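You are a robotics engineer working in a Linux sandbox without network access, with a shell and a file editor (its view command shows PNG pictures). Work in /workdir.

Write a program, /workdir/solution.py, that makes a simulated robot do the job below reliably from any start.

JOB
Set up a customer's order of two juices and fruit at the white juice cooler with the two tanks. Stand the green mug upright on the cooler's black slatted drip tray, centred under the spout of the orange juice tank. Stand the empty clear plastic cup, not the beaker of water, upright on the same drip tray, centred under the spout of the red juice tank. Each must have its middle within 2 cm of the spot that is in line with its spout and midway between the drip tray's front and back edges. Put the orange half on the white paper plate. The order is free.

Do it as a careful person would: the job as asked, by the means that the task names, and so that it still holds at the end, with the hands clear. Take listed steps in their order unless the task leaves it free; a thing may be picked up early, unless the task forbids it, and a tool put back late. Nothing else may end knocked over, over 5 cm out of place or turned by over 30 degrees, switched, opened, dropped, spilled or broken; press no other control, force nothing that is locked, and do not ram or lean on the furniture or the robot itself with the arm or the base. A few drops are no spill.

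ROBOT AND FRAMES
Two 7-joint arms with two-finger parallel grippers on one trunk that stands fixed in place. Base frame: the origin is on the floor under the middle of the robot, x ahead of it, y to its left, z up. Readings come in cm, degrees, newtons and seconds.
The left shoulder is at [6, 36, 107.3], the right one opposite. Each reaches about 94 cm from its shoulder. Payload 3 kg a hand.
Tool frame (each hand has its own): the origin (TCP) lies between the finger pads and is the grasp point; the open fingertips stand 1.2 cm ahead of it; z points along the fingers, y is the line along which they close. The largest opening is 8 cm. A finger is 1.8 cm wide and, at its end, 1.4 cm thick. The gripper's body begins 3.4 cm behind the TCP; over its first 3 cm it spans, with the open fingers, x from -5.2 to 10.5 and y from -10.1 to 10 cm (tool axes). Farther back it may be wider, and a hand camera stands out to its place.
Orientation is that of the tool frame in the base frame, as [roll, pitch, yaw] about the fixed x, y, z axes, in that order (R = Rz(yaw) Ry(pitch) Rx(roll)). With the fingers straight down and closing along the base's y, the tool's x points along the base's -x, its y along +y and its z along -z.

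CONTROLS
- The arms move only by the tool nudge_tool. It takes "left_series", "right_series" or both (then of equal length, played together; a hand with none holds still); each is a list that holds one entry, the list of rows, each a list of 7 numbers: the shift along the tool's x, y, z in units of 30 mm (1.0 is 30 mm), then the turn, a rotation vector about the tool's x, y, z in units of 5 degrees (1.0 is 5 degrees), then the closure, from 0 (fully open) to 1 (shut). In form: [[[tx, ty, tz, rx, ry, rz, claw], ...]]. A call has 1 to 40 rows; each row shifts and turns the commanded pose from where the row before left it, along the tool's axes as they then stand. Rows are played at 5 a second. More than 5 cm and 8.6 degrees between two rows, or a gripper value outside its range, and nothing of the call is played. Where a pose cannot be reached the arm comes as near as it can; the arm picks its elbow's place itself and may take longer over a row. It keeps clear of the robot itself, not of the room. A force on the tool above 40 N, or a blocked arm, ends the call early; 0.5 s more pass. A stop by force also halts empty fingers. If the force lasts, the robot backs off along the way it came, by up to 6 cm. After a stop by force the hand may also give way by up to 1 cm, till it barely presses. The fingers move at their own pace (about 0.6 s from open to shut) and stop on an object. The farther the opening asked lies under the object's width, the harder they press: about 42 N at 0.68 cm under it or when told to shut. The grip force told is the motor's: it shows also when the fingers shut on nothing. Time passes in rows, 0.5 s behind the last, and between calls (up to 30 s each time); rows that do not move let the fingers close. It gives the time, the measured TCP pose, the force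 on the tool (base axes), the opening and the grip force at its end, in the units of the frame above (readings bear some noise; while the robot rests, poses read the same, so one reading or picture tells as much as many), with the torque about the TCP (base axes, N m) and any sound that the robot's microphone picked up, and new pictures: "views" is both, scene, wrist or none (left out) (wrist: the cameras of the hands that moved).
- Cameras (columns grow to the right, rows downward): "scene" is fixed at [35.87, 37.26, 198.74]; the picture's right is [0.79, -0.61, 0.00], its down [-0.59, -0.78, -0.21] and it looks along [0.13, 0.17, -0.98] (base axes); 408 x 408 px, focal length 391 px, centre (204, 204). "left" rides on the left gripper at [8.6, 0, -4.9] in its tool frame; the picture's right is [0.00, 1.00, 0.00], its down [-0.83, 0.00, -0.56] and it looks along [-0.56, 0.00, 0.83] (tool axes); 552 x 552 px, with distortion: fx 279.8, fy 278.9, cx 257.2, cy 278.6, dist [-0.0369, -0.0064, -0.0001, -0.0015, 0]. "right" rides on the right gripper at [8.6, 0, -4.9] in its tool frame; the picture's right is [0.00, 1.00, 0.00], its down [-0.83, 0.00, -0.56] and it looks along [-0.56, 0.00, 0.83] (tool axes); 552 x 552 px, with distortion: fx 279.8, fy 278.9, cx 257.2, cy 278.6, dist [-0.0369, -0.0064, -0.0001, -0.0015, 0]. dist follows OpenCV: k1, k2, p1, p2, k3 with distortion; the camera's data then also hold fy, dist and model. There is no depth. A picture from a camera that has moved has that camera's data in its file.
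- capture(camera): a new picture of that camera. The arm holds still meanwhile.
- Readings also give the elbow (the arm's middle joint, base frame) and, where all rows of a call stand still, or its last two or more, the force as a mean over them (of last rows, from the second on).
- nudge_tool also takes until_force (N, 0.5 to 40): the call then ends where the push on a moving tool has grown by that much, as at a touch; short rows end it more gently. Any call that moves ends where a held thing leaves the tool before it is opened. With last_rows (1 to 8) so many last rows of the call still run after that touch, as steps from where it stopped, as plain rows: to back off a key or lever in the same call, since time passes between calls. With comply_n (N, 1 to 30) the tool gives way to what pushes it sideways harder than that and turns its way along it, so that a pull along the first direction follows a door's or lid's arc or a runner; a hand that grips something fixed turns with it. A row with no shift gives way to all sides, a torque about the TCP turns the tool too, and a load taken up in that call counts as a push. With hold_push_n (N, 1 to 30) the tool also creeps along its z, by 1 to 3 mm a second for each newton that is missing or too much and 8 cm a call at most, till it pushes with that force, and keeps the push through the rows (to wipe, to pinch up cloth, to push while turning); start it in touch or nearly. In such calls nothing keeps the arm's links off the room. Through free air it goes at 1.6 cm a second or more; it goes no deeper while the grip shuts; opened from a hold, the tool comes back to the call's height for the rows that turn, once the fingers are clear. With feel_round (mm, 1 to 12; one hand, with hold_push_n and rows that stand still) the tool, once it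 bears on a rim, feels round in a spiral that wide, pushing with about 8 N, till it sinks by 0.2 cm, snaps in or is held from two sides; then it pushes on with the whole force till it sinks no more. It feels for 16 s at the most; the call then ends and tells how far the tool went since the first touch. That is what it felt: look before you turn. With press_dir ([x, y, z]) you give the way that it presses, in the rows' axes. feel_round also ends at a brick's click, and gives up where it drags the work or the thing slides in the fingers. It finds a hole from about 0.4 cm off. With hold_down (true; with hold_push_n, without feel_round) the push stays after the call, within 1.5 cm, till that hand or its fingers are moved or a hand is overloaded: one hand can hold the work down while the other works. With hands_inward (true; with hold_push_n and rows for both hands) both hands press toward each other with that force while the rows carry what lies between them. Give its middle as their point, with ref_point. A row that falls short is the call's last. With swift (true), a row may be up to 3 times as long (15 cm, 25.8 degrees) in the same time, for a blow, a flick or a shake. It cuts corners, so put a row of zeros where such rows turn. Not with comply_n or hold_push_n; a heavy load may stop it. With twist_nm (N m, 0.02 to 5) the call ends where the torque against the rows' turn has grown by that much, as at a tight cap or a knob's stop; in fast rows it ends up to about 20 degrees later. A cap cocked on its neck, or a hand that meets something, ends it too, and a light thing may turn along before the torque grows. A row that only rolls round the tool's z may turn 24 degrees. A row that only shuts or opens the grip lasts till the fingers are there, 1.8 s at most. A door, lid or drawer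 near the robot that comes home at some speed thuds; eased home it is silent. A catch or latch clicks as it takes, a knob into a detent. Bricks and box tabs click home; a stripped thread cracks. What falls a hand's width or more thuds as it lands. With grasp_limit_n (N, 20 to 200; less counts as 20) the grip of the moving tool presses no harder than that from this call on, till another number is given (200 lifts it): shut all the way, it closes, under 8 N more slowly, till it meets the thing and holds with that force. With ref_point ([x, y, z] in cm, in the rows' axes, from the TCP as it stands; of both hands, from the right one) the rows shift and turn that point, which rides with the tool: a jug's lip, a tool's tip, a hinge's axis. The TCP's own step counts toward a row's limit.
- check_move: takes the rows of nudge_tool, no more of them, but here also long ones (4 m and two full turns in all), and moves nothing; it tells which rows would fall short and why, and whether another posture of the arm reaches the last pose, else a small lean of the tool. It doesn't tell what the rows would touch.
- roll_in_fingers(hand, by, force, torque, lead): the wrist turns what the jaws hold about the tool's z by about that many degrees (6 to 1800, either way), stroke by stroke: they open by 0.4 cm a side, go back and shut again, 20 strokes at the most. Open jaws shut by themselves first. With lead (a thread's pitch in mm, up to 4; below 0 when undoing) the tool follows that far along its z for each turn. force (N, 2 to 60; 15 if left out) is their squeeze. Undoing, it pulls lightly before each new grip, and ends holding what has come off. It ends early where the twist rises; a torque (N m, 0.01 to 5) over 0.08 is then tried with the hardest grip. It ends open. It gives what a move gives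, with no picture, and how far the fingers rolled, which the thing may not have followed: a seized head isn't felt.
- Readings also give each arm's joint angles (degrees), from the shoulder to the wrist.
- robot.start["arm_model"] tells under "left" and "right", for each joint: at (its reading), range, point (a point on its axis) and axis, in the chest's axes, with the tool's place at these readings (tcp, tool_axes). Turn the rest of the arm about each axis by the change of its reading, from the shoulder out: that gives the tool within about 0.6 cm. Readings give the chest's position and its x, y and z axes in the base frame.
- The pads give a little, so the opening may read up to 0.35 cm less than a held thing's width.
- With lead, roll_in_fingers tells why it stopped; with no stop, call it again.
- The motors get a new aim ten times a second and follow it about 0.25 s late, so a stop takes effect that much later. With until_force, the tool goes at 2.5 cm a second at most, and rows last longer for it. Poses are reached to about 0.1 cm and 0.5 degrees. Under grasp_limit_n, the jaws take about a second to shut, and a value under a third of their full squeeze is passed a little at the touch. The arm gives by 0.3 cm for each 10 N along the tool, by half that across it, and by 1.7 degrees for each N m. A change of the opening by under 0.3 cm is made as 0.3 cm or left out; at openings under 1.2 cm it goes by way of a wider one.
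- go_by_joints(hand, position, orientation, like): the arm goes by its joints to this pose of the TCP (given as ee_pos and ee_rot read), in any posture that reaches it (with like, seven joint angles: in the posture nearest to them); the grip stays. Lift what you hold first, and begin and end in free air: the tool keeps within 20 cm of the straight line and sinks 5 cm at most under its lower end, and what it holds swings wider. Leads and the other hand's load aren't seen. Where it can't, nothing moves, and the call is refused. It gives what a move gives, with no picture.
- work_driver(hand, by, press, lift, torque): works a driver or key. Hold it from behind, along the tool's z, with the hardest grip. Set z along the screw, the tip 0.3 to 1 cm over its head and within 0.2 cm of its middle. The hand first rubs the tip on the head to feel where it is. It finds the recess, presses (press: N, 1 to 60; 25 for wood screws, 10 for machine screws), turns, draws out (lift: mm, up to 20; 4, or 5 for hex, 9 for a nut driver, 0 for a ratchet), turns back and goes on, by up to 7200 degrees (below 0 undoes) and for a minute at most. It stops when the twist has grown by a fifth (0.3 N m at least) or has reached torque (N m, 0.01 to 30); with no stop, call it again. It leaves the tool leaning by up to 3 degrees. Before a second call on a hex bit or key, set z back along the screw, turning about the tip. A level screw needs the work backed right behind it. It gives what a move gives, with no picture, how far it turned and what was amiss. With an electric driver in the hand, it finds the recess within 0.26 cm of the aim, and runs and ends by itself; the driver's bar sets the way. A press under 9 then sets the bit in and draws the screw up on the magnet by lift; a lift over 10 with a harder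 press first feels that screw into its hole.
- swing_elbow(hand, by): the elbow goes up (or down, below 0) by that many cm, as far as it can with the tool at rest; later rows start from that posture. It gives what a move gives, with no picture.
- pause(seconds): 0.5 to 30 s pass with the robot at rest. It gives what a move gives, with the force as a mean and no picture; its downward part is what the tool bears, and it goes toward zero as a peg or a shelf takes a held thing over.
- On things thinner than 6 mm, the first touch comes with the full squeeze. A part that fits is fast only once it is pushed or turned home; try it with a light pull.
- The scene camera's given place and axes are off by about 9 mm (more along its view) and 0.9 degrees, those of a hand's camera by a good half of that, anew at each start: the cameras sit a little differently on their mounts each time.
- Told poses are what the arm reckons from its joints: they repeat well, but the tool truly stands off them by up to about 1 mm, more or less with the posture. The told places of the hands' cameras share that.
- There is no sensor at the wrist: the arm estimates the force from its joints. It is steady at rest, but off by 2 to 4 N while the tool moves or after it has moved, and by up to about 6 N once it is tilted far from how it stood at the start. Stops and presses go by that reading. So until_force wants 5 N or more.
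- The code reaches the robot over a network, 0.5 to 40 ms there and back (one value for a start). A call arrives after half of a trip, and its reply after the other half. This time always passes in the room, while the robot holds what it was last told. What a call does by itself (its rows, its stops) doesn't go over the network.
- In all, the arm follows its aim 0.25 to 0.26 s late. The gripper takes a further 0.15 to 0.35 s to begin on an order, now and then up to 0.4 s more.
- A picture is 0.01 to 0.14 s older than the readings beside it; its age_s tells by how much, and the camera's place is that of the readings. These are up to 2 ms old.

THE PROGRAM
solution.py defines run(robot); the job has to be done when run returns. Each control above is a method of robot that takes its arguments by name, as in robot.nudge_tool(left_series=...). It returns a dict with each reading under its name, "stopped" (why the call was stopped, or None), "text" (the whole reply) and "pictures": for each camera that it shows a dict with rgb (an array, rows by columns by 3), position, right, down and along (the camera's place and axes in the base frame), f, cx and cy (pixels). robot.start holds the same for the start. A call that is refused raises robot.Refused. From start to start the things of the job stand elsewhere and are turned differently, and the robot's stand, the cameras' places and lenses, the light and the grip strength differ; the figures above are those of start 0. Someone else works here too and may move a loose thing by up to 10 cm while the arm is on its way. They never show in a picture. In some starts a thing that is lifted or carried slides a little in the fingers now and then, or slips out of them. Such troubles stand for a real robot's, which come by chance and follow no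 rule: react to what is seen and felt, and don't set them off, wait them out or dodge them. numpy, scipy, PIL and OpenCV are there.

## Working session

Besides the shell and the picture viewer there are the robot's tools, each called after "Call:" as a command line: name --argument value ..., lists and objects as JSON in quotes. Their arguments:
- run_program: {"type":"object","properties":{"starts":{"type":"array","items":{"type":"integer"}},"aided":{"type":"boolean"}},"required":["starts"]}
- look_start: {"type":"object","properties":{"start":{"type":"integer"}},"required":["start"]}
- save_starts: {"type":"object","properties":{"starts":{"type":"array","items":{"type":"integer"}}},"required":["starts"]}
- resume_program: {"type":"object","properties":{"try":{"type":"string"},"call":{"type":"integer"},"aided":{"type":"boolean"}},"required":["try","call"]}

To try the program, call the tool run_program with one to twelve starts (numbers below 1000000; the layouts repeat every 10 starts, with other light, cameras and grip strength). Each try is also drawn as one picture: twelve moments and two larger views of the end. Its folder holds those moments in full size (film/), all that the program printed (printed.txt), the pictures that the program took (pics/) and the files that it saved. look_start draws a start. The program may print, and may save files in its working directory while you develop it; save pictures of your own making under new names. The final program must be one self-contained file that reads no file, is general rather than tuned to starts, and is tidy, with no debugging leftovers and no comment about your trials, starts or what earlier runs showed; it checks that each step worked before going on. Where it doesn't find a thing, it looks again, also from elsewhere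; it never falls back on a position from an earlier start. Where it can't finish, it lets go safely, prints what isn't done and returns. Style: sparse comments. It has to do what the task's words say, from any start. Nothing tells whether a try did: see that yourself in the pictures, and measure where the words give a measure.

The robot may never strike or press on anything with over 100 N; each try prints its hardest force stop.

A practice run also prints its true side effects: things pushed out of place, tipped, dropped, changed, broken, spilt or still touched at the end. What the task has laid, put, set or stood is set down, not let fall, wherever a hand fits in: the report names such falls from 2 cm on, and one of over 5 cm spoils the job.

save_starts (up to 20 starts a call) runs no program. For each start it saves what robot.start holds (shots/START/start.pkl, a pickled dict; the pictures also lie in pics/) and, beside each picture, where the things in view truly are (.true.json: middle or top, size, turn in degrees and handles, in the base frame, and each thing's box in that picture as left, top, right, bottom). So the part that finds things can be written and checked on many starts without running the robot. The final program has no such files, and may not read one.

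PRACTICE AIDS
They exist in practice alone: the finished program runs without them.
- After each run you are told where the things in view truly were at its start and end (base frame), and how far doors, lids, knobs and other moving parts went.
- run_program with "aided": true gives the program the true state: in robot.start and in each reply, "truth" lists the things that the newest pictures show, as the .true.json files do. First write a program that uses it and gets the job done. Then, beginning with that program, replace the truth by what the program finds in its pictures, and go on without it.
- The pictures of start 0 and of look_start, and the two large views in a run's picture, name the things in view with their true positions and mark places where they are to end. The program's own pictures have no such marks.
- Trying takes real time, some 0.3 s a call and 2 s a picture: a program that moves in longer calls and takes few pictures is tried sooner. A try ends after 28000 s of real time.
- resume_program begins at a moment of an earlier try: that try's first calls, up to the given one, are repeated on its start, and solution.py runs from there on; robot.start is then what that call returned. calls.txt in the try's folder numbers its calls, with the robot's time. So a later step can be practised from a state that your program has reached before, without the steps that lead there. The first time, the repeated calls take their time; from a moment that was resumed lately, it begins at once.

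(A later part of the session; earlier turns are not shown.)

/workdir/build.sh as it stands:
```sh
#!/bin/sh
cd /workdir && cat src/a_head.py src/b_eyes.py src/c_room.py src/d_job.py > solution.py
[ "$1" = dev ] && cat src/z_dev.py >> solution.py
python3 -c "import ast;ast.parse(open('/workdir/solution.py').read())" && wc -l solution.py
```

```bash
cd /workdir && cat src/d_job.py
```

```text
# ---------------------------------------------------------------- choosing grips

Style = namedtuple("Style", "tilt cost side camera_on_top short", defaults=(0, False, 0.0))
WALL_STYLES = [Style(tilt, cost, side) for tilt, cost in ((30, 0.0), (22, 0.4), (38, 0.8), (46, 2.5)) for side in (1, -1)]
DOME_STYLES = [Style(0, 0.0), Style(18, 0.3), *(Style(tilt, cost, camera_on_top=True, short=short) for tilt, cost, short in (
    (25, 0.6, 0.0), (38, 0.9, 0.0), (46, 1.3, 0.0), (46, 3.5, 0.7), (46, 6.0, 1.3), (46, 9.0, 1.9)))]
PINCH_DEPTH = 1.6
PINCH_RADIUS = {"cup": 3.3, "mug": 3.5}
APPROACH_OPENING = {"cup": 3.6, "mug": 3.6, "orange": MAX_OPENING}
HELD_WIDTH = {"cup": (0.12, 1.6), "mug": (0.12, 1.6), "orange": (4.5, 7.5)}
GRIP_FORCE = {"cup": 20, "mug": 200, "orange": 20}
JUST_ABOVE = 4.5 * UP


def grip_pose(thing, heading, style):
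    """Vessels are pinched by their wall, the orange is taken across its base, at full stretch short of its middle."""
    if thing.name == "orange":
        tilt = np.radians(style.tilt)
        return Pose(thing.foot + (0.2 + 1.2 * np.cos(tilt) + 0.9 * np.sin(tilt)) * UP - style.short * toward(heading),
                    attitude(heading, style.tilt, camera_on_top=style.camera_on_top))
    wall = style.side * PINCH_RADIUS[thing.name] * toward(heading + 90.0)
    return Pose(thing.foot + wall + (thing.kind.height - PINCH_DEPTH) * UP,
                attitude(heading, style.tilt, -style.side * CUP_TAPER * (thing.name == "cup")))


def detours(start, end):
    """Lines over the counter from start to end; the short ones that stay over the top come first."""
    middle, sideways = (start + end) / 2, toward(np.arange(0.0, 360, 90))[:, :2]
    lines = []
    for lead in [[start], *([start, start + 4 * way] for way in sideways)]:
        bends = [[], *([middle + far * way] for far in (5, 10) for way in sideways)]
        bends += [[(lane, y), (lane, end[1])] for lane in end[0] - np.array([0, 3, 6, 10.5]) for y in (lead[-1][1], middle[1])]
        lines += [np.array([*lead, *bend, end]) for bend in bends]
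    return sorted(lines, key=lambda line: np.linalg.norm(np.diff(line, axis=0), axis=1).sum()
                  + 10 * np.maximum(COUNTER_EDGE + 3 - line[:, 0], 0).sum())


class Plan(namedtuple("Plan", "arm thing spot style heading last_heading")):
    @property
    def landed(self):
        """The thing at its spot. The mug's axis and the middle of its outline straddle the spot."""
        if self.thing.handle is None:
            return Thing(self.thing.name, self.spot)
        mug = Thing("mug", self.spot, self.thing.handle + self.last_heading - self.heading)
        return mug._replace(foot=self.spot - (mug.middle - mug.foot) / 2)

    @property
    def grip(self):
        return self.thing.name, self.arm, self.style.side, self.style.camera_on_top, self.heading

    @property
    def pick(self):
        return grip_pose(self.thing, self.heading, self.style)

    @property
    def place(self):
        return grip_pose(self.landed, self.last_heading, self.style)

    @property
    def hover(self):
        pick = self.pick
        if self.thing.name == "orange":
            return pick.moved(3 * UP - 10 * pick.R[:, 2])
        if self.thing.foot[2] > TRAY_Z - 1:
            return pick.moved(7.5 * UP - 6 * toward(self.heading))
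        return pick.moved(11 * UP - 2 * toward(self.heading))

    @property
    def descent(self):
        return [self.pick.moved(JUST_ABOVE), self.pick]

    @property
    def leaving(self):
        return [self.place, self.place.moved(JUST_ABOVE), self.place.moved(JUST_ABOVE + (-8, 0, 2))]

    @property
    def opening(self):
        return APPROACH_OPENING[self.thing.name]

    def carry_along(self, line, lift):
        """The hand's poses for a load that follows the line `lift` over what lies under it; None if it isn't clear."""
        room, name, foot = self.arm.job.room, self.thing.name, self.thing.foot
        marks = np.r_[0, np.cumsum(np.linalg.norm(np.diff(line, axis=0), axis=1))] + 1e-6 * np.arange(len(line))
        gone = np.linspace(0, marks[-1], 2 + int(marks[-1] / 1.5))
        turn = (self.last_heading - self.heading) / marks[-1]
        frames = [Pose(np.array([np.interp(s, marks, line[:, 0]), np.interp(s, marks, line[:, 1]), 0]), about_z(turn * s))
                  for s in gone]
        load = placed(frames, self.thing.points() - foot)
        ground = np.where((np.abs(load[..., :2]) < TRAY_HALF + 2).all(axis=2).any(axis=1), TRAY_Z, COUNTER_Z)
        ground[[0, -1]] = np.maximum(ground[[0, -1]], (foot[2], self.spot[2]))
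        heights = (ground - 2 * np.abs(gone - gone[:, None])).max(axis=1) + lift

        def enough(gaps):
            return (gaps > np.minimum(1.0, np.minimum(gaps[0] + gone / 4, gaps[-1] + gone[::-1] / 4) - 0.15)).all()

        sag = 0.0 if name == "orange" else 1.5
        if not enough(room.distance(load + (heights - sag)[:, None, None] * UP, [name]).min(axis=1)):
            return None
        way = [frame.at(z=z).then(self.pick.moved(-foot)) for frame, z in zip(frames, heights)]
        gaps = room.hand_gaps(way, HELD_WIDTH[name][1] - 0.8, [name])
        return way if gaps.min() > 0.3 and enough(gaps) and min(map(self.arm.ease, way)) > 0 else None

    def carry(self):
        lines = detours(self.thing.foot[:2], self.landed.foot[:2])
        return next(filter(None, (self.carry_along(line, lift) for lift in (3.4, 6.0) for line in lines)), None)


def scored_plans(arm, thing, spot):
    """Grips that can take the thing and set it down at the spot, as (cost, plan)."""
    room, skip = arm.job.room, [thing.name]
    headings = np.arange(-90.0, 91, 7.5 if thing.name == "orange" or room.slack else 15)
    for style in DOME_STYLES if thing.name == "orange" else WALL_STYLES:
        at_spot = {}
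        for heading in headings:
            plan = Plan(arm, thing, spot, style, heading, heading)
            if thing.handle is not None and angle_between(thing.handle, heading + 90 * style.side) < 60:
                continue
            ease = min(arm.ease(plan.pick), arm.ease(plan.hover))
            gap = ease > 0 and room.hand_gaps([plan.hover, *plan.descent], plan.opening, skip).min()
            if gap < 0.3:
                continue
            for last_heading in headings[np.abs(headings - heading) <= 60]:
                plan = plan._replace(last_heading=last_heading)
                if last_heading not in at_spot:
                    poses = [plan.place, plan.place.moved(JUST_ABOVE)]
                    at_spot[last_heading] = arm.ease(plan.place), room.hand_gaps(poses, plan.opening, skip + ["plate"]).min()
                last_ease, last_gap = at_spot[last_heading]
                if last_ease > 0 and last_gap > 0.5:
                    last_gap = min(last_gap, room.distance(plan.landed.points() + 3 * UP, skip + ["plate"]).min())
                if last_ease > 0 and last_gap > 0.5:
                    roomy = 2 * np.log(min(gap, 4.0) * min(last_gap, 2.0)) + np.log((min(ease, 8) + 0.3) * (min(last_ease, 8) + 0.3))
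                    yield style.cost + 0.006 * (abs(last_heading - heading) + abs(last_heading)) - roomy, plan


def viewpoint(target, heading, tilt, distance):
    """A pose from which the hand's camera has the target clear of the fingers."""
    axes, slant = attitude(heading, tilt), np.radians(tilt + 23)
    camera = target + distance * (np.cos(slant) * UP - np.sin(slant) * toward(heading))
    return Pose(camera - axes @ CAMERA_AT, axes)


# ---------------------------------------------------------------- the job

ORDER = {"cup": "red", "mug": "orange", "orange": None}
SURVEYS = ([(6, 34, -15), (28, 50, 20), (14, 68, 0), (28, 62, -30)],
           [(4, 34, -50), (4, 44, 30), (0, 0, 0), (38, 58, 0), (8, 88, 15)])
TOLERANCE = {"cup": 1.2, "mug": 1.55, "orange": 4.0}


class Job:
    def __init__(self, robot):
        self.robot = robot
        self.state = robot.start
        self.site = Pose(np.zeros(3), np.eye(3))
        self.room = Room()
        self.things = self.room.things
        self.grips = []
        self.arms = [Arm(self, hand) for hand in HANDS]

    def look(self, target, heading, tilts, distance):
        """Takes a hand's camera to about this view of the target; None if neither gets there."""
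        options = []
        for arm, turn, tilt, scale in itertools.product(self.arms, (0, -15, 15, -30, 30, -45, 45), tilts, (1, 0.85)):
            pose = viewpoint(np.array(target, float), heading + turn, tilt, distance * scale)
            ease = arm.ease(pose)
            if ease > 1 and self.room.hand_gaps([pose], arm.reading("width"))[0] > 3:
                cost = abs(turn) / 15 + tilts.index(tilt) + 5 * (1 - scale) + 1.5 * arm.parked - 0.3 * min(ease, 10)
                options.append((cost, arm, pose))
        for _, arm, pose in sorted(options, key=lambda option: option[0])[:24]:
            arm.other.park()
            way = arm.route(pose)
            if way:
                arm.go(way, within=3.0)
                return arm.view()
        return None

    def shift_frame(self, frame, views):
        self.site = self.site.then(frame)
        for view in views:
            view.camera = frame.relative(view.camera)

    def find_cooler(self):
        """Takes up the cooler's frame, and gives the hand cameras' views that it took on the way."""
        pictures = self.robot.start["pictures"]
        for turn in (35.0, -70.0, None):
            views = [arm.view(pictures.get(arm.hand)) for arm in self.arms]
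            scene = pictures.get("scene") or self.robot.capture(camera="scene")["pictures"]["scene"]
            rough = find_tray([View(scene, self.site), *views])
            if rough or turn is None:
                break
            pictures = {}
            for arm in self.arms:
                arm.move([Pose(arm.pose.p + (-7, 0, 3), about_z(turn) @ arm.pose.R)])
        if rough:
            self.shift_frame(rough, views)
            for heading, distance in ((0, 38), (15, 46), (-15, 46)):
                front = self.look((2, 0, 96), heading, (30, 20, 40), distance)
                found = front and fit_cooler(front)
                if found:
                    frame, self.room.spouts = found
                    self.shift_frame(frame, [*views, front])
                    return [*views, front]
        raise Trouble("the juice cooler was not found")

    def survey(self, earlier=()):
        """Looks over the counter for the things that are not known, and for what else stands there."""
        views = []
        for stations in SURVEYS:
            views += filter(None, [self.look((x, y, COUNTER_Z), heading, (0, 15, 30), 45) for x, y, heading in stations])
            grids = [COUNTER_GRID] if earlier and stations is SURVEYS[0] else [COUNTER_GRID, TRAY_GRID]
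            for name in ("plate", "orange", "mug", "cup"):
                found = name not in self.things and search([*earlier, *views], name, self.room.others(name), grids)
                if found:
                    self.things[name] = found
            if all(name in self.things for name in ("plate", *ORDER)):
                break
        if earlier:
            self.room.note_glasses(views)
        for view in views:
            self.room.carve(view)

    def update(self, name, view, reach=12.0):
        """Notes where the view shows the thing, and tells by how much that differs; None if it doesn't show."""
        known = self.things[name]
        seen = view and pinpoint(view, known, reach, self.room.others(name))
        if not seen:
            return None
        self.things[name] = seen
        return np.linalg.norm(seen.foot - known.foot)

    def look_for(self, name):
        """Finds a thing anew: near where it should be, or else anywhere."""
        for heading, distance in ((0, 28), (25, 40), (-25, 40)) if name in self.things else ():
            foot = self.things[name].foot
            view = self.look(foot + 3 * UP, heading, (30, 20, 40) if foot[2] > TRAY_Z - 1 else (10, 25, 0), distance)
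            if self.update(name, view) is not None:
                return
        self.things.pop(name, None)
        self.survey()

    def spot_for(self, name):
        if name == "orange":
            return self.things["plate"].foot + PLATE_FLOOR * UP
        return np.array([0.0, self.room.spouts[ORDER[name]], TRAY_Z])

    def knows(self, name):
        return name in self.things and (name != "orange" or "plate" in self.things)

    def miss(self, name):
        """How far the thing stands from its spot."""
        if not self.knows(name):
            return np.inf
        thing, spot = self.things[name], self.spot_for(name)
        return max(np.linalg.norm(point - spot) for point in (thing.foot, thing.middle))

    def served(self, name):
        return self.miss(name) < TOLERANCE[name]

    def choose(self, name, afresh=True):
        """The best plan that an arm can follow from where it is, and the way to its hover pose."""
        order = itertools.count()
        queue = [(cost + self.grips.count(plan.grip), next(order), plan, None, None)
                 for arm in self.arms for cost, plan in scored_plans(arm, self.things[name], self.spot_for(name))]
        heapq.heapify(queue)
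        tried = []
        while queue:
            cost, _, plan, way, rest = heapq.heappop(queue)
            arm = plan.arm
            if way:
                arm.other.park()
                if arm.can_follow(way + rest):
                    return plan, way
            elif tried.count(plan.grip) < 3 and len(tried) < 60:
                tried.append(plan.grip)
                carry = plan.carry()
                for way in arm.clear_ways(plan.hover, plan.opening) if carry else ():
                    rest = [*plan.descent, *carry[:-1:1 + len(carry) // 16], carry[-1], *plan.leaving]
                    gap = min(arm.forearm_gap(way + rest), 3.0)
                    if gap > 0.8:
                        heapq.heappush(queue, (cost + 3 * np.log(3 / gap), next(order), plan, way, rest))
                    if gap == 3.0:
                        break
        if all(arm.parked for arm in self.arms) or not afresh:
            raise Blocked(f"there is no clear way to move the {name}")
        for arm in self.arms:
            arm.park()
        return self.choose(name, afresh=False)

    def approach(self, name):
        """Brings a hand just above the thing, and gives a plan that fits where it is now; None if it needn't move."""
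        doubted = False
        for _ in range(6):
            plan, way = self.choose(name)
            arm = plan.arm
            arm.set_opening(plan.opening)
            arm.go(way)
            moved = self.update(name, arm.view())
            if moved is None:
                raise Trouble(f"the {name} is not where it was")
            if self.served(name):
                return None
            plan = plan._replace(thing=self.things[name])
            if moved > 1.0 or not plan.carry():
                continue
            self.grips.append(plan.grip)
            arm.go(plan.descent[:1], step=1.0, until_force=9)
            seen = pinpoint(arm.view(), plan.thing, 2.0, ())
            if doubted or seen and np.linalg.norm(seen.foot - plan.thing.foot) < 1.3:
                return plan
            doubted = True
            arm.go([plan.hover])
        raise Trouble(f"the {name} does not stay put")

    def holds(self, plan):
        low, high = HELD_WIDTH[plan.thing.name]
        return low < plan.arm.reading("width") < high

    def pick_up(self, plan):
        arm, name = plan.arm, plan.thing.name
        stopped = arm.move([plan.pick], step=0.5, until_force=8)
        if stopped and not arm.arrived(plan.pick, 0.5):
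            self.let_go(plan)
            raise Trouble(f"the fingers met something on the way down to the {name}")
        arm.set_opening(0.0, grasp_limit_n=GRIP_FORCE[name])
        if not self.holds(plan):
            self.let_go(plan)
            raise Trouble(f"the grip missed the {name}")

    def let_go(self, plan):
        plan.arm.set_opening(plan.opening)
        plan.arm.move([plan.arm.pose.moved(JUST_ABOVE)], step=1.0)

    def carry(self, plan, way):
        """Follows the way with the load. If something is in the way, the load is put back."""
        arm, thing = plan.arm, plan.thing
        stopped = arm.move(way[:1], 1.0) or arm.move(way[1:], 2.0)
        if not self.holds(plan) or "left the tool" in (stopped or ""):
            x, y, _ = arm.pose.out(plan.pick.into(thing.foot))
            self.things[thing.name] = thing._replace(foot=np.array([x, y, thing.foot[2]]))
            arm.move([arm.pose.moved(2 * UP)], step=1.0)
            self.let_go(plan)
            raise Trouble(f"the {thing.name} slipped out of the fingers")
        if stopped or not arm.arrived(way[-1], 1.0):
            passed = np.argmin([np.linalg.norm(pose.p - arm.pose.p) for pose in way])
            arm.move(way[max(passed - 1, 0)::-1], 1.5)
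            self.set_down(plan, plan.pick)
            raise Trouble(f"the {thing.name} could not be carried through ({stopped or 'out of reach'})")

    def follow_plate(self, plan):
        """With the orange over its spot: goes after the plate if that has been moved meanwhile."""
        for _ in range(3):
            view = plan.arm.view()
            view.free *= view.beside(plan.arm.pose.out(plan.pick.into(plan.thing.points())), 4)
            if (self.update("plate", view) or 0.0) < 2.0:
                break
            onward = plan._replace(thing=plan.landed, spot=self.spot_for("orange"), heading=plan.last_heading)
            way = onward.carry()
            if not way or plan.arm.forearm_gap([*way, onward.place]) < 0.8:
                break
            plan = onward
            self.carry(plan, way)
        return plan

    def set_down(self, plan, pose):
        """Lowers the load until it stands, and lets go."""
        arm = plan.arm
        for _ in range(4):
            before = arm.pose.p[2]
            stopped = arm.move([pose.moved(-0.7 * UP)], step=0.25, until_force=5)
            if not stopped or arm.pose.p[2] < pose.p[2] + 0.4 or before - arm.pose.p[2] < 0.3:
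                break
        self.let_go(plan)

    def transfer(self, name):
        plan = self.approach(name)
        if not plan:
            return
        way = plan.carry()
        self.pick_up(plan)
        self.carry(plan, way)
        if name == "orange":
            plan = self.follow_plate(plan)
        self.set_down(plan, plan.place)
        self.things[name] = plan.landed
        if self.update(name, plan.arm.view(), 5.0) is None:
            raise Trouble(f"the {name} does not show where it was put")

    def serve(self, name):
        for _ in range(4):
            if not self.knows(name) or self.served(name):
                return
            try:
                self.transfer(name)
            except Blocked as trouble:
                print(f"Putting off the {name}: {trouble}.")
                self.look_for(name)
                self.room.slack = min(self.room.slack + 0.5, 1.5)
                return
            except Trouble as trouble:
                print(f"Looking again: {trouble}.")
                self.look_for(name)

    def confirm(self, names, tilts):
        """Checks in one view that these things still are where they were seen last."""
        feet = [self.things[name].foot for name in names if name in self.things]
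        view = feet and self.look(np.mean(feet, axis=0) + 3 * UP, 0, tilts, 32)
        for name in names:
            seen = view and name in self.things and pinpoint(view, self.things[name], 3.0, ())
            if not seen or np.linalg.norm(seen.foot - self.things[name].foot) > 1.0:
                self.look_for(name)

    def work(self):
        self.survey(self.find_cooler())
        for _ in range(5):
            try:
                for name in ORDER:
                    self.serve(name)
                self.confirm(("plate", "orange"), (10, 25, 0))
                self.confirm(("mug", "cup"), (30, 20, 40))
            except Trouble as trouble:
                print(f"Starting over: {trouble}.")
                continue
            if all(map(self.served, ORDER)):
                break

    def finish(self):
        for arm in self.arms if self.room.spouts else ():
            try:
                arm.park()
            except Trouble as trouble:
                print(f"Could not draw back: {trouble}.")
        for name, juice in ORDER.items():
            place = f"under the {juice} juice's spout" if juice else "on the plate"
            done = self.miss(name) < max(TOLERANCE[name], 2.0)
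            print(f"Done: the {name} is {place}." if done else f"Not done: the {name} is not {place}.")


def run(robot):
    job = Job(robot)
    try:
        job.work()
    except Trouble as trouble:
        print(f"Giving up: {trouble}.")
    job.finish()
```

```bash
cd /workdir && cat src/z_dev.py && cat dev/summ.py && ./build.sh dev
```

```text
import pickle, time, traceback
SHOTS=[]; T0=time.time(); TAG=['start']; TR={}
NAMES={'mug':'mug','clear drink cup':'cup','orange half':'orange','paper plate':'plate'}
def _truth(st):
    for t in st.get('truth',[]) or []: TR[t['name']]=t
def _slim(st): return {k:v for k,v in st.items() if k not in('pictures','truth','text','arm_model')}
def true_thing(job,name):
    t=[v for k,v in TR.items() if NAMES.get(k)==name]
    if not t: return ''
    t=t[0]; c=job.site.into(np.array(t['centre'])); c[2]=t['foot_top_z'][0]; h=None
    if name=='mug': h=t['yaw']-bearing(job.site.R[:,0]); c=c-1.9*toward(h); h=round(h)
    return f" TRUE {c.round(2)} h {h} tilt {t['tilt']}"
def log(job,msg):
    msg=msg.replace('; the commanded pose now lies on the row\'s line, as far along as the tool got','').replace('the force on the tool changed by as much as was asked','touch')
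    print(f"[{job.state['time_s']:.0f}/{time.time()-T0:.0f}]",msg,file=open('log.txt','a'))
class Spy:
    def __init__(s,robot): s.r=robot; s.start=robot.start; s.Refused=robot.Refused; s.job=None
    def __getattr__(s,n): return getattr(s.r,n)
    def capture(s,camera):
        o=s.r.capture(camera=camera); _truth(o); s.keep(o['pictures'][camera],camera); return o
    def keep(s,pic,cam):
        SHOTS.append(dict(pic=dict(pic),cam=cam,tag=TAG[-1],truth=dict(TR),st=_slim(s.job.state),site=tuple(s.job.site),things={k:tuple(v) for k,v in s.job.things.items()}))
    def nudge_tool(s,**k):
        o=s.r.nudge_tool(**k); _truth(o); h='left' if 'left_series' in k else 'right'
        p=s.job.site.into(np.array(o[h+'_ee_pos']))
        snd=[v for kk,v in o.items() if 'sound' in kk or 'heard' in kk]
        log(s.job,f"      {h} {len(k[h+'_series'][0])} rows -> {p.round(1)} w {o[h+'_width']} F {o[h+'_ft_force']} {o['stopped'] or ''} {snd or ''}")
        return o
def desc(job,x):
    if isinstance(x,Plan): return f"<{x.arm.hand} {x.thing.name} {x.thing.foot.round(1)} h {x.thing.handle} {(x.style.tilt,x.style.side,x.style.camera_on_top)}{'s%.1f'%x.style.short if x.style.short else ''} {x.heading}->{x.last_heading}>"
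    if isinstance(x,Arm): return x.hand
    if isinstance(x,View): return f"view{len(SHOTS)-1}"
    if isinstance(x,Pose): return f"P{x.p.round(1)}"
    if isinstance(x,np.ndarray): return str(x.round(1))
    if isinstance(x,(list,tuple)): return f"[{len(x)}]" if len(x)>4 else '('+', '.join(desc(job,y) for y in x)+')'
    if isinstance(x,float): return f"{x:.2f}"
    return str(x)
def wrap(name):
    f=getattr(Job,name)
    def g(job,*a,**k):
        TAG.append(name+' '+(a[0] if a and isinstance(a[0],str) else a[0].thing.name if a and isinstance(a[0],Plan) else '') if name not in('look','park','update') else TAG[-1])
        ind='  '*(len(TAG)-2)
        try: r=f(job,*a,**k)
        except Trouble as e: log(job,f"{ind}{name}{desc(job,a)} TROUBLE {e}"); raise
        finally: TAG.pop()
        extra=''
        if name=='update': extra=f" now {job.things[a[0]].foot.round(2)} h {job.things[a[0]].handle} miss {job.miss(a[0]) if a[0] in ORDER else 0:.2f}"+true_thing(job,a[0])
        if name=='survey':
            extra=' '+'; '.join(f"{n} {t.foot.round(1)} {t.handle}"+true_thing(job,n) for n,t in job.things.items())+' glasses '+' '.join(str(g.foot[:2].round(0)) for g in job.room.glasses)
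            pickle.dump((job.room.empty,job.room.filled,job.room.hidden,{k:tuple(t) for k,t in job.things.items()},tuple(job.site),[tuple(g) for g in job.room.glasses]),open('room.pkl','wb'))
        if name=='find_cooler': extra=f" site {job.site.p.round(1)} {bearing(job.site.R[:,0]):.1f} {job.room.spouts}"
        if name!='park': log(job,f"{ind}{name}{desc(job,a)} -> {desc(job,r)}{extra}")
        return r
    setattr(Job,name,g)
for n in('look','confirm','find_cooler','survey','update','look_for','choose','approach','pick_up','carry','follow_plate','set_down','transfer'): wrap(n)
_move=Arm.move
def move(arm,way,step=4.0,**k):
    P=arm.postures(way); r=_move(arm,way,step,**k); g=arm.job.room.ball_gaps(arm.balls(arm.joints)[:7])
    d=np.abs(P[-1]-arm.joints).max() if P else 99
    if (d>12 and not r) or g<1.5: log(arm.job,f"      POSTURE off {d:.0f} gap {g:.1f} q {arm.joints.round(0)} pred {P and P[-1].round(0)}")
    return r
Arm.move=move
def _unw(s,**k):
    o=s.r.go_by_joints(**k); log(s.job,f"      UNWIND {k['hand']} {s.job.state[k['hand']+'_joint angles']} -> {o[k['hand']+'_joint angles']} {o['stopped'] or ''}"); return o
def _chk(s,**k):
    o=s.r.check_move(**k)
    if 'fall short' in o['text']: log(s.job,f"      check {list(k)[0][:5]} {len(list(k.values())[0][0])} rows: {o['text'][:150]}")
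    return o
Spy.go_by_joints=_unw; Spy.check_move=_chk
def run(robot):
    spy=Spy(robot); job=Job(spy); spy.job=job; _truth(robot.start)
    for c in robot.start['pictures']: spy.keep(robot.start['pictures'][c],c)
    try:
        try: job.work()
        except Trouble as trouble: print(f"Giving up: {trouble}.")
        job.finish()
        log(job,'END '+' '.join(f"{n} {job.miss(n):.2f}" for n in ORDER))
    except Exception:
        log(job,traceback.format_exc()); raise
    finally:
        pickle.dump(SHOTS,open('shots.pkl','wb'))
import sys,glob,re
for d in sorted(glob.glob(f'/workdir/runs/{sys.argv[1]}_*')):
    L=open(d+'/log.txt').read().splitlines(); out=[]
    for l in L:
        m=re.search(r'pick_up\(<(\w)\w+ (\w+) .*?\((\d+), (-?\d), (\w)\w+\)(\S*) (\S+?)\.\d->(\S+?)\.\d>\) ->',l)
        if m: out.append(f"{m[1]}:{m[2]} {m[3]}/{m[4]}{'T'*(m[5]=='T')} {m[6]} {m[7]}>{m[8]}")
        m=re.search(r'update\((\w+), view(\d+).*?-> (\S+)',l)
        if m and (m[3]=='None' or float(m[3])>1): out.append(f"[{m[1]} v{m[2]} moved {m[3]}]")
        if 'TROUBLE' in l and not re.search(r'transfer\(|look_for\(',l): out.append('!!'+l.split('TROUBLE')[1][:110])
        if 'passed its limit' in l and 'TROUBLE' not in l: out.append('!!FORCE')
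        if 'Traceback' in l: out.append('CRASH '+L[-2])
    print(d.split('/')[-1],'|'.join(o for i,o in enumerate(out) if not i or o!=out[i-1]),'posture',[l.split('off')[1].split(' q')[0] for l in L if 'POSTURE' in l][:6],'checks',sum('  check ' in l for l in L),'unw',sum('UNWIND' in l for l in L),L[-1][:60])
1382 solution.py
```

Call:
run_program --starts '[44,47,48,50,52,53,55,56,57,59]' --aided true

```text
start 44: the program ran to its end; ended at 168 s after 81 calls; force stops 0; side effects: none; picture: runs/010_start44/film.png
truly, at the start (base frame, cm): mug middle [67.5, -11.2, 84.7], turned -90.0 degrees; left juice cooler drip tray top [56.5, -27.0, 84.2], turned -90.0 degrees; clear drink cup middle [55.7, -10.6, 84.8], turned 88.0 degrees; right juice cooler drip tray top [56.5, -47.0, 84.2], turned -90.0 degrees; orange half middle [89.1, 18.7, 81.7], turned -17.0 degrees; paper plate middle [60.5, 14.3, 80.9], turned 173.0 degrees; left juice cooler paddle middle [60.6, -27.0, 103.6], turned to -0.0 degrees (shut 0.0, open 22.0); right juice cooler paddle middle [60.6, -47.0, 103.6], turned to -0.0 degrees (shut 0.0, open 22.0); kettle lid middle [97.1, 3.5, 101.5], turned to -0.0 degrees (shut 0.0, open 82.0); kettle switch middle [87.3, -1.7, 83.8], turned to 0.0 degrees (shut 0.0, open 14.0); teaspoon middle [81.0, -7.0, 80.7], turned -180.0 degrees; kettle middle [97.0, 0.7, 91.4], turned -90.0 degrees; kettle base middle [97.0, 3.8, 81.1], turned -90.0 degrees
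truly, at the end (base frame, cm): mug middle [56.8, -27.8, 88.9], turned -56.0 degrees; left juice cooler drip tray top [56.5, -27.0, 84.2], turned -90.0 degrees; clear drink cup middle [56.2, -47.0, 89.0], turned 112.0 degrees; right juice cooler drip tray top [56.5, -47.0, 84.2], turned -90.0 degrees; orange half middle [59.6, 14.3, 82.1], turned -20.0 degrees; paper plate middle [60.5, 14.3, 80.9], turned 173.0 degrees; right juice cooler paddle middle [60.6, -47.0, 103.6], turned to -0.0 degrees (shut 0.0, open 22.0); sponge middle [58.0, 65.0, 81.6]
truly, parts that move: left juice cooler paddle turns from 0 (shut) to 22 (open) degrees: -0 at the start, -0 to -0 on the way, -0 at the end; right juice cooler paddle turns from 0 (shut) to 22 (open) degrees: -0 at the start, -0 to -0 on the way, -0 at the end; kettle lid turns from 0 (shut) to 82 (open) degrees: -0 at the start, -0 to -0 on the way, -0 at the end; kettle switch turns from 0 (shut) to 14 (open) degrees: 0 at the start, 0 to 0 on the way, 0 at the end; bun steamer power switch turns from -24 (shut) to 24 (open) degrees: -24 at the start, -24 to -24 on the way, -24 at the end; bun steamer door turns from 0 (shut) to 110 (open) degrees: 0 at the start, 0 to 0 on the way, 0 at the end
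Done: the cup is under the red juice's spout.
Done: the mug is under the orange juice's spout.
Done: the orange is on the plate.

start 47: the program ran to its end; ended at 196 s after 98 calls; force stops 0; side effects: none; picture: runs/010_start47/film.png
truly, at the start (base frame, cm): mug middle [42.1, 6.4, 84.7], turned -90.0 degrees; left juice cooler drip tray top [46.5, -27.0, 84.2], turned -90.0 degrees; clear drink cup middle [45.8, -11.7, 84.8], turned 173.0 degrees; right juice cooler drip tray top [46.5, -47.0, 84.2], turned -90.0 degrees; orange half middle [73.3, 24.0, 81.7], turned 27.0 degrees; paper plate middle [57.7, 41.7, 80.9], turned 98.0 degrees; left juice cooler paddle middle [50.5, -27.0, 103.6], turned to -0.0 degrees (shut 0.0, open 22.0); right juice cooler paddle middle [50.5, -47.0, 103.6], turned to -0.0 degrees (shut 0.0, open 22.0); kettle lid middle [87.1, 3.5, 101.5], turned to -0.0 degrees (shut 0.0, open 82.0); kettle switch middle [77.3, -1.7, 83.8], turned to 0.0 degrees (shut 0.0, open 14.0); water beaker middle [90.0, 32.0, 86.0], turned -90.0 degrees; kettle middle [87.0, 0.7, 91.4], turned -90.0 degrees; teaspoon middle [71.0, -7.0, 80.7], turned -180.0 degrees; pau bun middle [59.4, 56.8, 81.9]; bun steamer power switch middle [69.9, 57.0, 83.1], turned to -24.0 degrees (shut -24.0, open 24.0); kettle base middle [87.0, 3.8, 81.1], turned -90.0 degrees
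truly, at the end (base frame, cm): mug middle [46.2, -27.6, 88.9], turned -73.0 degrees; left juice cooler drip tray top [46.5, -27.0, 84.2], turned -90.0 degrees; clear drink cup middle [46.2, -47.0, 89.0], turned -118.0 degrees; right juice cooler drip tray top [46.5, -47.0, 84.2], turned -90.0 degrees; orange half middle [57.7, 41.5, 82.1], turned 27.0 degrees; paper plate middle [57.7, 41.7, 80.9], turned 98.0 degrees; right juice cooler paddle middle [50.5, -47.0, 103.6], turned to -0.0 degrees (shut 0.0, open 22.0); sponge middle [48.0, 65.0, 81.6]; bun steamer door middle [69.9, 69.2, 94.9], turned to 0.0 degrees (shut 0.0, open 110.0)
truly, parts that move: left juice cooler paddle turns from 0 (shut) to 22 (open) degrees: -0 at the start, -0 to -0 on the way, -0 at the end; right juice cooler paddle turns from 0 (shut) to 22 (open) degrees: -0 at the start, -0 to -0 on the way, -0 at the end; kettle lid turns from 0 (shut) to 82 (open) degrees: -0 at the start, -0 to -0 on the way, -0 at the end; kettle switch turns from 0 (shut) to 14 (open) degrees: 0 at the start, 0 to 0 on the way, 0 at the end; bun steamer power switch turns from -24 (shut) to 24 (open) degrees: -24 at the start, -24 to -24 on the way, -24 at the end; bun steamer door turns from 0 (shut) to 110 (open) degrees: 0 at the start, 0 to 0 on the way, 0 at the end
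Done: the cup is under the red juice's spout.
Done: the mug is under the orange juice's spout.
Done: the orange is on the plate.

start 48: the program ran to its end; ended at 173 s after 90 calls; force stops 0; side effects: none; picture: runs/010_start48/film.png
truly, at the start (base frame, cm): mug middle [83.7, 14.3, 84.7], turned -90.0 degrees; left juice cooler drip tray top [71.5, -12.0, 84.2], turned -90.0 degrees; clear drink cup middle [73.4, 14.9, 84.8], turned -84.0 degrees; right juice cooler drip tray top [71.5, -32.0, 84.2], turned -90.0 degrees; orange half middle [70.1, 31.4, 81.7], turned 32.0 degrees; paper plate middle [76.1, 51.9, 80.9], turned -48.0 degrees; left juice cooler paddle middle [75.6, -12.0, 103.6], turned to -0.0 degrees (shut 0.0, open 22.0); right juice cooler paddle middle [75.6, -32.0, 103.6], turned to -0.0 degrees (shut 0.0, open 22.0)
truly, at the end (base frame, cm): mug middle [72.3, -12.4, 88.9], turned -73.0 degrees; left juice cooler drip tray top [71.5, -12.0, 84.2], turned -90.0 degrees; clear drink cup middle [72.0, -32.0, 89.0], turned -53.0 degrees; right juice cooler drip tray top [71.5, -32.0, 84.2], turned -90.0 degrees; orange half middle [76.3, 51.8, 82.1], turned 24.0 degrees; paper plate middle [76.1, 51.9, 80.9], turned -48.0 degrees
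truly, parts that move: left juice cooler paddle turns from 0 (shut) to 22 (open) degrees: -0 at the start, -0 to -0 on the way, -0 at the end; right juice cooler paddle turns from 0 (shut) to 22 (open) degrees: -0 at the start, -0 to -0 on the way, -0 at the end; kettle switch turns from 0 (shut) to 14 (open) degrees: 0 at the start, 0 to 0 on the way, 0 at the end; kettle lid turns from 0 (shut) to 82 (open) degrees: -0 at the start, -0 to -0 on the way, -0 at the end; bun steamer power switch turns from -24 (shut) to 24 (open) degrees: -24 at the start, -24 to -24 on the way, -24 at the end; bun steamer door turns from 0 (shut) to 110 (open) degrees: 0 at the start, 0 to 0 on the way, 0 at the end
Done: the cup is under the red juice's spout.
Done: the mug is under the orange juice's spout.
Done: the orange is on the plate.

start 50: the program ran to its end; ended at 146 s after 80 calls; force stops 0; side effects: none; picture: runs/010_start50/film.png
truly, at the start (base frame, cm): mug middle [53.8, 70.5, 84.7], turned -45.0 degrees; left juice cooler drip tray top [62.6, 45.6, 84.2], turned -45.0 degrees; clear drink cup middle [52.2, 55.2, 84.8], turned 37.0 degrees; right juice cooler drip tray top [76.7, 31.5, 84.2], turned -45.0 degrees; orange half middle [40.9, 103.0, 81.7], turned -91.0 degrees; paper plate middle [25.7, 87.3, 80.9], turned -85.0 degrees; left juice cooler paddle middle [65.4, 48.5, 103.6], turned to -0.0 degrees (shut 0.0, open 22.0); right juice cooler paddle middle [79.6, 34.3, 103.6], turned to -0.0 degrees (shut 0.0, open 22.0)
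truly, at the end (base frame, cm): mug middle [62.9, 45.3, 88.9], turned -39.0 degrees; left juice cooler drip tray top [62.6, 45.6, 84.2], turned -45.0 degrees; clear drink cup middle [76.7, 31.4, 89.0], turned 49.0 degrees; right juice cooler drip tray top [76.7, 31.5, 84.2], turned -45.0 degrees; orange half middle [25.2, 87.2, 82.1], turned -99.0 degrees; paper plate middle [25.7, 87.3, 80.9], turned -85.0 degrees; left juice cooler paddle middle [65.4, 48.5, 103.6], turned to -0.0 degrees (shut 0.0, open 22.0)
truly, parts that move: left juice cooler paddle turns from 0 (shut) to 22 (open) degrees: -0 at the start, -0 to -0 on the way, -0 at the end; right juice cooler paddle turns from 0 (shut) to 22 (open) degrees: -0 at the start, -0 to -0 on the way, -0 at the end; kettle lid turns from 0 (shut) to 82 (open) degrees: -0 at the start, -0 to -0 on the way, -0 at the end; kettle switch turns from 0 (shut) to 14 (open) degrees: 0 at the start, 0 to 0 on the way, 0 at the end; bun steamer power switch turns from -24 (shut) to 24 (open) degrees: -24 at the start, -24 to -24 on the way, -24 at the end; bun steamer door turns from 0 (shut) to 110 (open) degrees: 0 at the start, 0 to 0 on the way, 0 at the end
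Done: the cup is under the red juice's spout.
Done: the mug is under the orange juice's spout.
Done: the orange is on the plate.

start 52: the program ran to its end; ended at 137 s after 69 calls; force stops 0; side effects: none; picture: runs/010_start52/film.png
truly, at the start (base frame, cm): mug middle [49.1, 71.9, 84.7], turned -45.0 degrees; left juice cooler drip tray top [62.6, 45.6, 84.2], turned -45.0 degrees; clear drink cup middle [49.5, 52.2, 84.8], turned 43.0 degrees; right juice cooler drip tray top [76.7, 31.5, 84.2], turned -45.0 degrees; orange half middle [42.3, 103.5, 81.7], turned 167.0 degrees; paper plate middle [18.5, 94.9, 80.9], turned 88.0 degrees; left juice cooler paddle middle [65.4, 48.5, 103.6], turned to -0.0 degrees (shut 0.0, open 22.0)
truly, at the end (base frame, cm): mug middle [62.9, 45.1, 88.9], turned -30.0 degrees; left juice cooler drip tray top [62.6, 45.6, 84.2], turned -45.0 degrees; clear drink cup middle [76.6, 31.4, 89.0], turned 40.0 degrees; right juice cooler drip tray top [76.7, 31.5, 84.2], turned -45.0 degrees; orange half middle [18.2, 94.8, 82.1], turned 166.0 degrees; paper plate middle [18.5, 94.9, 80.9], turned 88.0 degrees; left juice cooler paddle middle [65.4, 48.5, 103.6], turned to -0.0 degrees (shut 0.0, open 22.0)
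truly, parts that move: left juice cooler paddle turns from 0 (shut) to 22 (open) degrees: -0 at the start, -0 to -0 on the way, -0 at the end; right juice cooler paddle turns from 0 (shut) to 22 (open) degrees: -0 at the start, -0 to -0 on the way, -0 at the end; kettle lid turns from 0 (shut) to 82 (open) degrees: -0 at the start, -0 to -0 on the way, -0 at the end; kettle switch turns from 0 (shut) to 14 (open) degrees: 0 at the start, 0 to 0 on the way, 0 at the end; bun steamer power switch turns from -24 (shut) to 24 (open) degrees: -24 at the start, -24 to -24 on the way, -24 at the end; bun steamer door turns from 0 (shut) to 110 (open) degrees: 0 at the start, 0 to 0 on the way, 0 at the end; fourth cardboard box front flap turns from -90 (shut) to 60 (open) degrees: 6 at the start, 6 to 6 on the way, 6 at the end; fourth cardboard box right flap turns from -90 (shut) to 60 (open) degrees: 5 at the start, 5 to 5 on the way, 5 at the end
Done: the cup is under the red juice's spout.
Done: the mug is under the orange juice's spout.
Done: the orange is on the plate.

start 53: the program ran to its end; ended at 245 s after 127 calls; force stops 0; side effects: none; picture: runs/010_start53/film.png
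truly, at the start (base frame, cm): mug middle [83.6, 3.3, 84.7], turned -90.0 degrees; left juice cooler drip tray top [71.5, -17.0, 84.2], turned -90.0 degrees; clear drink cup middle [68.0, 12.1, 84.8], turned 11.0 degrees; right juice cooler drip tray top [71.5, -37.0, 84.2], turned -90.0 degrees; orange half middle [90.2, 16.2, 81.7], turned -12.0 degrees; paper plate middle [75.4, 43.8, 80.9], turned 73.0 degrees; left juice cooler paddle middle [75.6, -17.0, 103.6], turned to -0.0 degrees (shut 0.0, open 22.0); right juice cooler paddle middle [75.6, -37.0, 103.6], turned to -0.0 degrees (shut 0.0, open 22.0)
truly, at the end (base frame, cm): mug middle [71.2, -17.9, 88.9], turned -75.0 degrees; left juice cooler drip tray top [71.5, -17.0, 84.2], turned -90.0 degrees; clear drink cup middle [70.8, -37.1, 89.0], turned 5.0 degrees; right juice cooler drip tray top [71.5, -37.0, 84.2], turned -90.0 degrees; orange half middle [75.0, 43.9, 82.1], turned -11.0 degrees; paper plate middle [75.4, 43.8, 80.9], turned 73.0 degrees
truly, parts that move: left juice cooler paddle turns from 0 (shut) to 22 (open) degrees: -0 at the start, -0 to -0 on the way, -0 at the end; right juice cooler paddle turns from 0 (shut) to 22 (open) degrees: -0 at the start, -0 to -0 on the way, -0 at the end; kettle switch turns from 0 (shut) to 14 (open) degrees: 0 at the start, 0 to 0 on the way, 0 at the end; kettle lid turns from 0 (shut) to 82 (open) degrees: -0 at the start, -0 to -0 on the way, -0 at the end; bun steamer power switch turns from -24 (shut) to 24 (open) degrees: -24 at the start, -24 to -24 on the way, -24 at the end; bun steamer door turns from 0 (shut) to 110 (open) degrees: 0 at the start, 0 to 0 on the way, 0 at the end
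Looking again: the orange slipped out of the fingers.
Looking again: the orange slipped out of the fingers.
Done: the cup is under the red juice's spout.
Done: the mug is under the orange juice's spout.
Done: the orange is on the plate.

start 55: the program ran to its end; ended at 182 s after 92 calls; force stops 0; side effects: none; picture: runs/010_start55/film.png
truly, at the start (base frame, cm): mug middle [59.8, 13.0, 84.7], turned -90.0 degrees; left juice cooler drip tray top [56.5, -17.0, 84.2], turned -90.0 degrees; clear drink cup middle [55.4, -2.0, 84.8], turned -103.0 degrees; right juice cooler drip tray top [56.5, -37.0, 84.2], turned -90.0 degrees; orange half middle [94.7, 28.6, 81.7], turned 113.0 degrees; paper plate middle [64.3, 47.7, 80.9], turned 129.0 degrees; left juice cooler paddle middle [60.5, -17.0, 103.6], turned to -0.0 degrees (shut 0.0, open 22.0); right juice cooler paddle middle [60.5, -37.0, 103.6], turned to -0.0 degrees (shut 0.0, open 22.0)
truly, at the end (base frame, cm): mug middle [56.7, -17.4, 88.9], turned -71.0 degrees; left juice cooler drip tray top [56.5, -17.0, 84.2], turned -90.0 degrees; clear drink cup middle [56.5, -37.2, 89.0], turned -85.0 degrees; right juice cooler drip tray top [56.5, -37.0, 84.2], turned -90.0 degrees; orange half middle [64.1, 47.8, 82.1], turned 112.0 degrees; paper plate middle [64.3, 47.7, 80.9], turned 129.0 degrees; right juice cooler paddle middle [60.5, -37.0, 103.6], turned to -0.0 degrees (shut 0.0, open 22.0)
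truly, parts that move: left juice cooler paddle turns from 0 (shut) to 22 (open) degrees: -0 at the start, -0 to -0 on the way, -0 at the end; right juice cooler paddle turns from 0 (shut) to 22 (open) degrees: -0 at the start, -0 to -0 on the way, -0 at the end; kettle switch turns from 0 (shut) to 14 (open) degrees: 0 at the start, 0 to 0 on the way, 0 at the end; kettle lid turns from 0 (shut) to 82 (open) degrees: -0 at the start, -0 to -0 on the way, -0 at the end; bun steamer power switch turns from -24 (shut) to 24 (open) degrees: -24 at the start, -24 to -24 on the way, -24 at the end; bun steamer door turns from 0 (shut) to 110 (open) degrees: 0 at the start, 0 to 0 on the way, 0 at the end
Done: the cup is under the red juice's spout.
Done: the mug is under the orange juice's spout.
Done: the orange is on the plate.

start 56: the program ran to its end; ended at 240 s after 132 calls; force stops 0; side effects: none; picture: runs/010_start56/film.png
truly, at the start (base frame, cm): mug middle [67.9, 17.1, 84.7], turned -90.0 degrees; left juice cooler drip tray top [56.5, -17.0, 84.2], turned -90.0 degrees; clear drink cup middle [64.8, 1.2, 84.8], turned -176.0 degrees; right juice cooler drip tray top [56.5, -37.0, 84.2], turned -90.0 degrees; orange half middle [83.4, 29.0, 81.7], turned -15.0 degrees; paper plate middle [60.9, 39.5, 80.9], turned 104.0 degrees; left juice cooler paddle middle [60.5, -17.0, 103.6], turned to -0.0 degrees (shut 0.0, open 22.0); right juice cooler paddle middle [60.5, -37.0, 103.6], turned to -0.0 degrees (shut 0.0, open 22.0)
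truly, at the end (base frame, cm): mug middle [56.5, -17.8, 88.9], turned -86.0 degrees; left juice cooler drip tray top [56.5, -17.0, 84.2], turned -90.0 degrees; clear drink cup middle [56.2, -37.2, 89.0], turned -115.0 degrees; right juice cooler drip tray top [56.5, -37.0, 84.2], turned -90.0 degrees; orange half middle [60.7, 39.4, 82.1], turned -16.0 degrees; paper plate middle [60.9, 39.5, 80.9], turned 104.0 degrees; right juice cooler paddle middle [60.5, -37.0, 103.6], turned to -0.0 degrees (shut 0.0, open 22.0)
truly, parts that move: left juice cooler paddle turns from 0 (shut) to 22 (open) degrees: -0 at the start, -0 to -0 on the way, -0 at the end; right juice cooler paddle turns from 0 (shut) to 22 (open) degrees: -0 at the start, -0 to -0 on the way, -0 at the end; kettle switch turns from 0 (shut) to 14 (open) degrees: 0 at the start, 0 to 0 on the way, 0 at the end; kettle lid turns from 0 (shut) to 82 (open) degrees: -0 at the start, -0 to -0 on the way, -0 at the end; bun steamer power switch turns from -24 (shut) to 24 (open) degrees: -24 at the start, -24 to -24 on the way, -24 at the end; bun steamer door turns from 0 (shut) to 110 (open) degrees: 0 at the start, 0 to 0 on the way, 0 at the end
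Looking again: the orange slipped out of the fingers.
Done: the cup is under the red juice's spout.
Done: the mug is under the orange juice's spout.
Done: the orange is on the plate.

start 57: the program ran to its end; ended at 1035 s after 299 calls; force stops 0; side effects: none; picture: runs/010_start57/film.png
truly, at the start (base frame, cm): mug middle [42.1, 6.4, 84.7], turned -90.0 degrees; left juice cooler drip tray top [46.5, -27.0, 84.2], turned -90.0 degrees; clear drink cup middle [45.8, -11.7, 84.8], turned 173.0 degrees; right juice cooler drip tray top [46.5, -47.0, 84.2], turned -90.0 degrees; orange half middle [73.3, 24.0, 81.7], turned 27.0 degrees; paper plate middle [57.7, 41.7, 80.9], turned 98.0 degrees; left juice cooler paddle middle [50.6, -27.0, 103.6], turned to -0.0 degrees (shut 0.0, open 22.0); kettle lid middle [87.1, 3.5, 101.5], turned to -0.0 degrees (shut 0.0, open 82.0); kettle switch middle [77.3, -1.7, 83.8], turned to 0.0 degrees (shut 0.0, open 14.0); teaspoon middle [71.0, -7.0, 80.7], turned -180.0 degrees; kettle middle [87.0, 0.7, 91.4], turned -90.0 degrees; water beaker middle [90.0, 32.0, 86.0], turned -90.0 degrees
truly, at the end (base frame, cm): mug middle [42.1, 6.4, 84.7], turned -90.0 degrees; left juice cooler drip tray top [46.5, -27.0, 84.2], turned -90.0 degrees; clear drink cup middle [46.6, -43.8, 89.0], turned 179.0 degrees; right juice cooler drip tray top [46.5, -47.0, 84.2], turned -90.0 degrees; orange half middle [57.8, 42.1, 82.1], turned 26.0 degrees; paper plate middle [57.7, 41.7, 80.9], turned 98.0 degrees; left juice cooler paddle middle [50.6, -27.0, 103.6], turned to -0.0 degrees (shut 0.0, open 22.0); right juice cooler paddle middle [50.6, -47.0, 103.6], turned to -0.0 degrees (shut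 0.0, open 22.0); sponge middle [48.0, 65.0, 81.6]; bun steamer door middle [69.9, 69.3, 94.9], turned to 0.0 degrees (shut 0.0, open 110.0)
truly, parts that move: left juice cooler paddle turns from 0 (shut) to 22 (open) degrees: -0 at the start, -0 to -0 on the way, -0 at the end; kettle lid turns from 0 (shut) to 82 (open) degrees: -0 at the start, -0 to -0 on the way, -0 at the end; kettle switch turns from 0 (shut) to 14 (open) degrees: 0 at the start, 0 to 0 on the way, 0 at the end; bun steamer door turns from 0 (shut) to 110 (open) degrees: 0 at the start, 0 to 0 on the way, 0 at the end; right juice cooler paddle turns from 0 (shut) to 22 (open) degrees: -0 at the start, -0 to -0 on the way, -0 at the end; bun steamer power switch turns from -24 (shut) to 24 (open) degrees: -24 at the start, -24 to -24 on the way, -24 at the end
Looking again: the cup could not be carried through (stopped in row 25 (right hand): the arm was blocked; the commanded pose is now the measured one).
Putting off the mug: there is no clear way to move the mug.
Putting off the mug: there is no clear way to move the mug.
Putting off the mug: there is no clear way to move the mug.
Putting off the mug: there is no clear way to move the mug.
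Putting off the mug: there is no clear way to move the mug.
Not done: the cup is not under the red juice's spout.
Not done: the mug is not under the orange juice's spout.
Done: the orange is on the plate.

start 59: the program ran to its end; ended at 207 s after 106 calls; force stops 0; side effects: none; picture: runs/010_start59/film.png
truly, at the start (base frame, cm): mug middle [68.8, 29.1, 84.7], turned -90.0 degrees; left juice cooler drip tray top [66.5, -12.0, 84.2], turned -90.0 degrees; clear drink cup middle [68.7, 3.1, 84.8], turned 11.0 degrees; right juice cooler drip tray top [66.5, -32.0, 84.2], turned -90.0 degrees; orange half middle [90.5, 45.5, 81.7], turned -124.0 degrees; paper plate middle [75.1, 48.6, 80.9], turned -88.0 degrees; left juice cooler paddle middle [70.6, -12.0, 103.6], turned to -0.0 degrees (shut 0.0, open 22.0)
truly, at the end (base frame, cm): mug middle [66.4, -12.5, 88.9], turned -73.0 degrees; left juice cooler drip tray top [66.5, -12.0, 84.2], turned -90.0 degrees; clear drink cup middle [66.4, -31.9, 89.0], turned 45.0 degrees; right juice cooler drip tray top [66.5, -32.0, 84.2], turned -90.0 degrees; orange half middle [74.2, 48.7, 82.1], turned -153.0 degrees; paper plate middle [75.1, 48.6, 80.9], turned -88.0 degrees
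truly, parts that move: left juice cooler paddle turns from 0 (shut) to 22 (open) degrees: -0 at the start, -0 to -0 on the way, -0 at the end; right juice cooler paddle turns from 0 (shut) to 22 (open) degrees: -0 at the start, -0 to -0 on the way, -0 at the end; kettle lid turns from 0 (shut) to 82 (open) degrees: -0 at the start, -0 to -0 on the way, -0 at the end; kettle switch turns from 0 (shut) to 14 (open) degrees: 0 at the start, 0 to 0 on the way, 0 at the end; bun steamer power switch turns from -24 (shut) to 24 (open) degrees: -24 at the start, -24 to -24 on the way, -24 at the end; bun steamer door turns from 0 (shut) to 110 (open) degrees: 0 at the start, 0 to 0 on the way, 0 at the end
Done: the cup is under the red juice's spout.
Done: the mug is under the orange juice's spout.
Done: the orange is on the plate.
```

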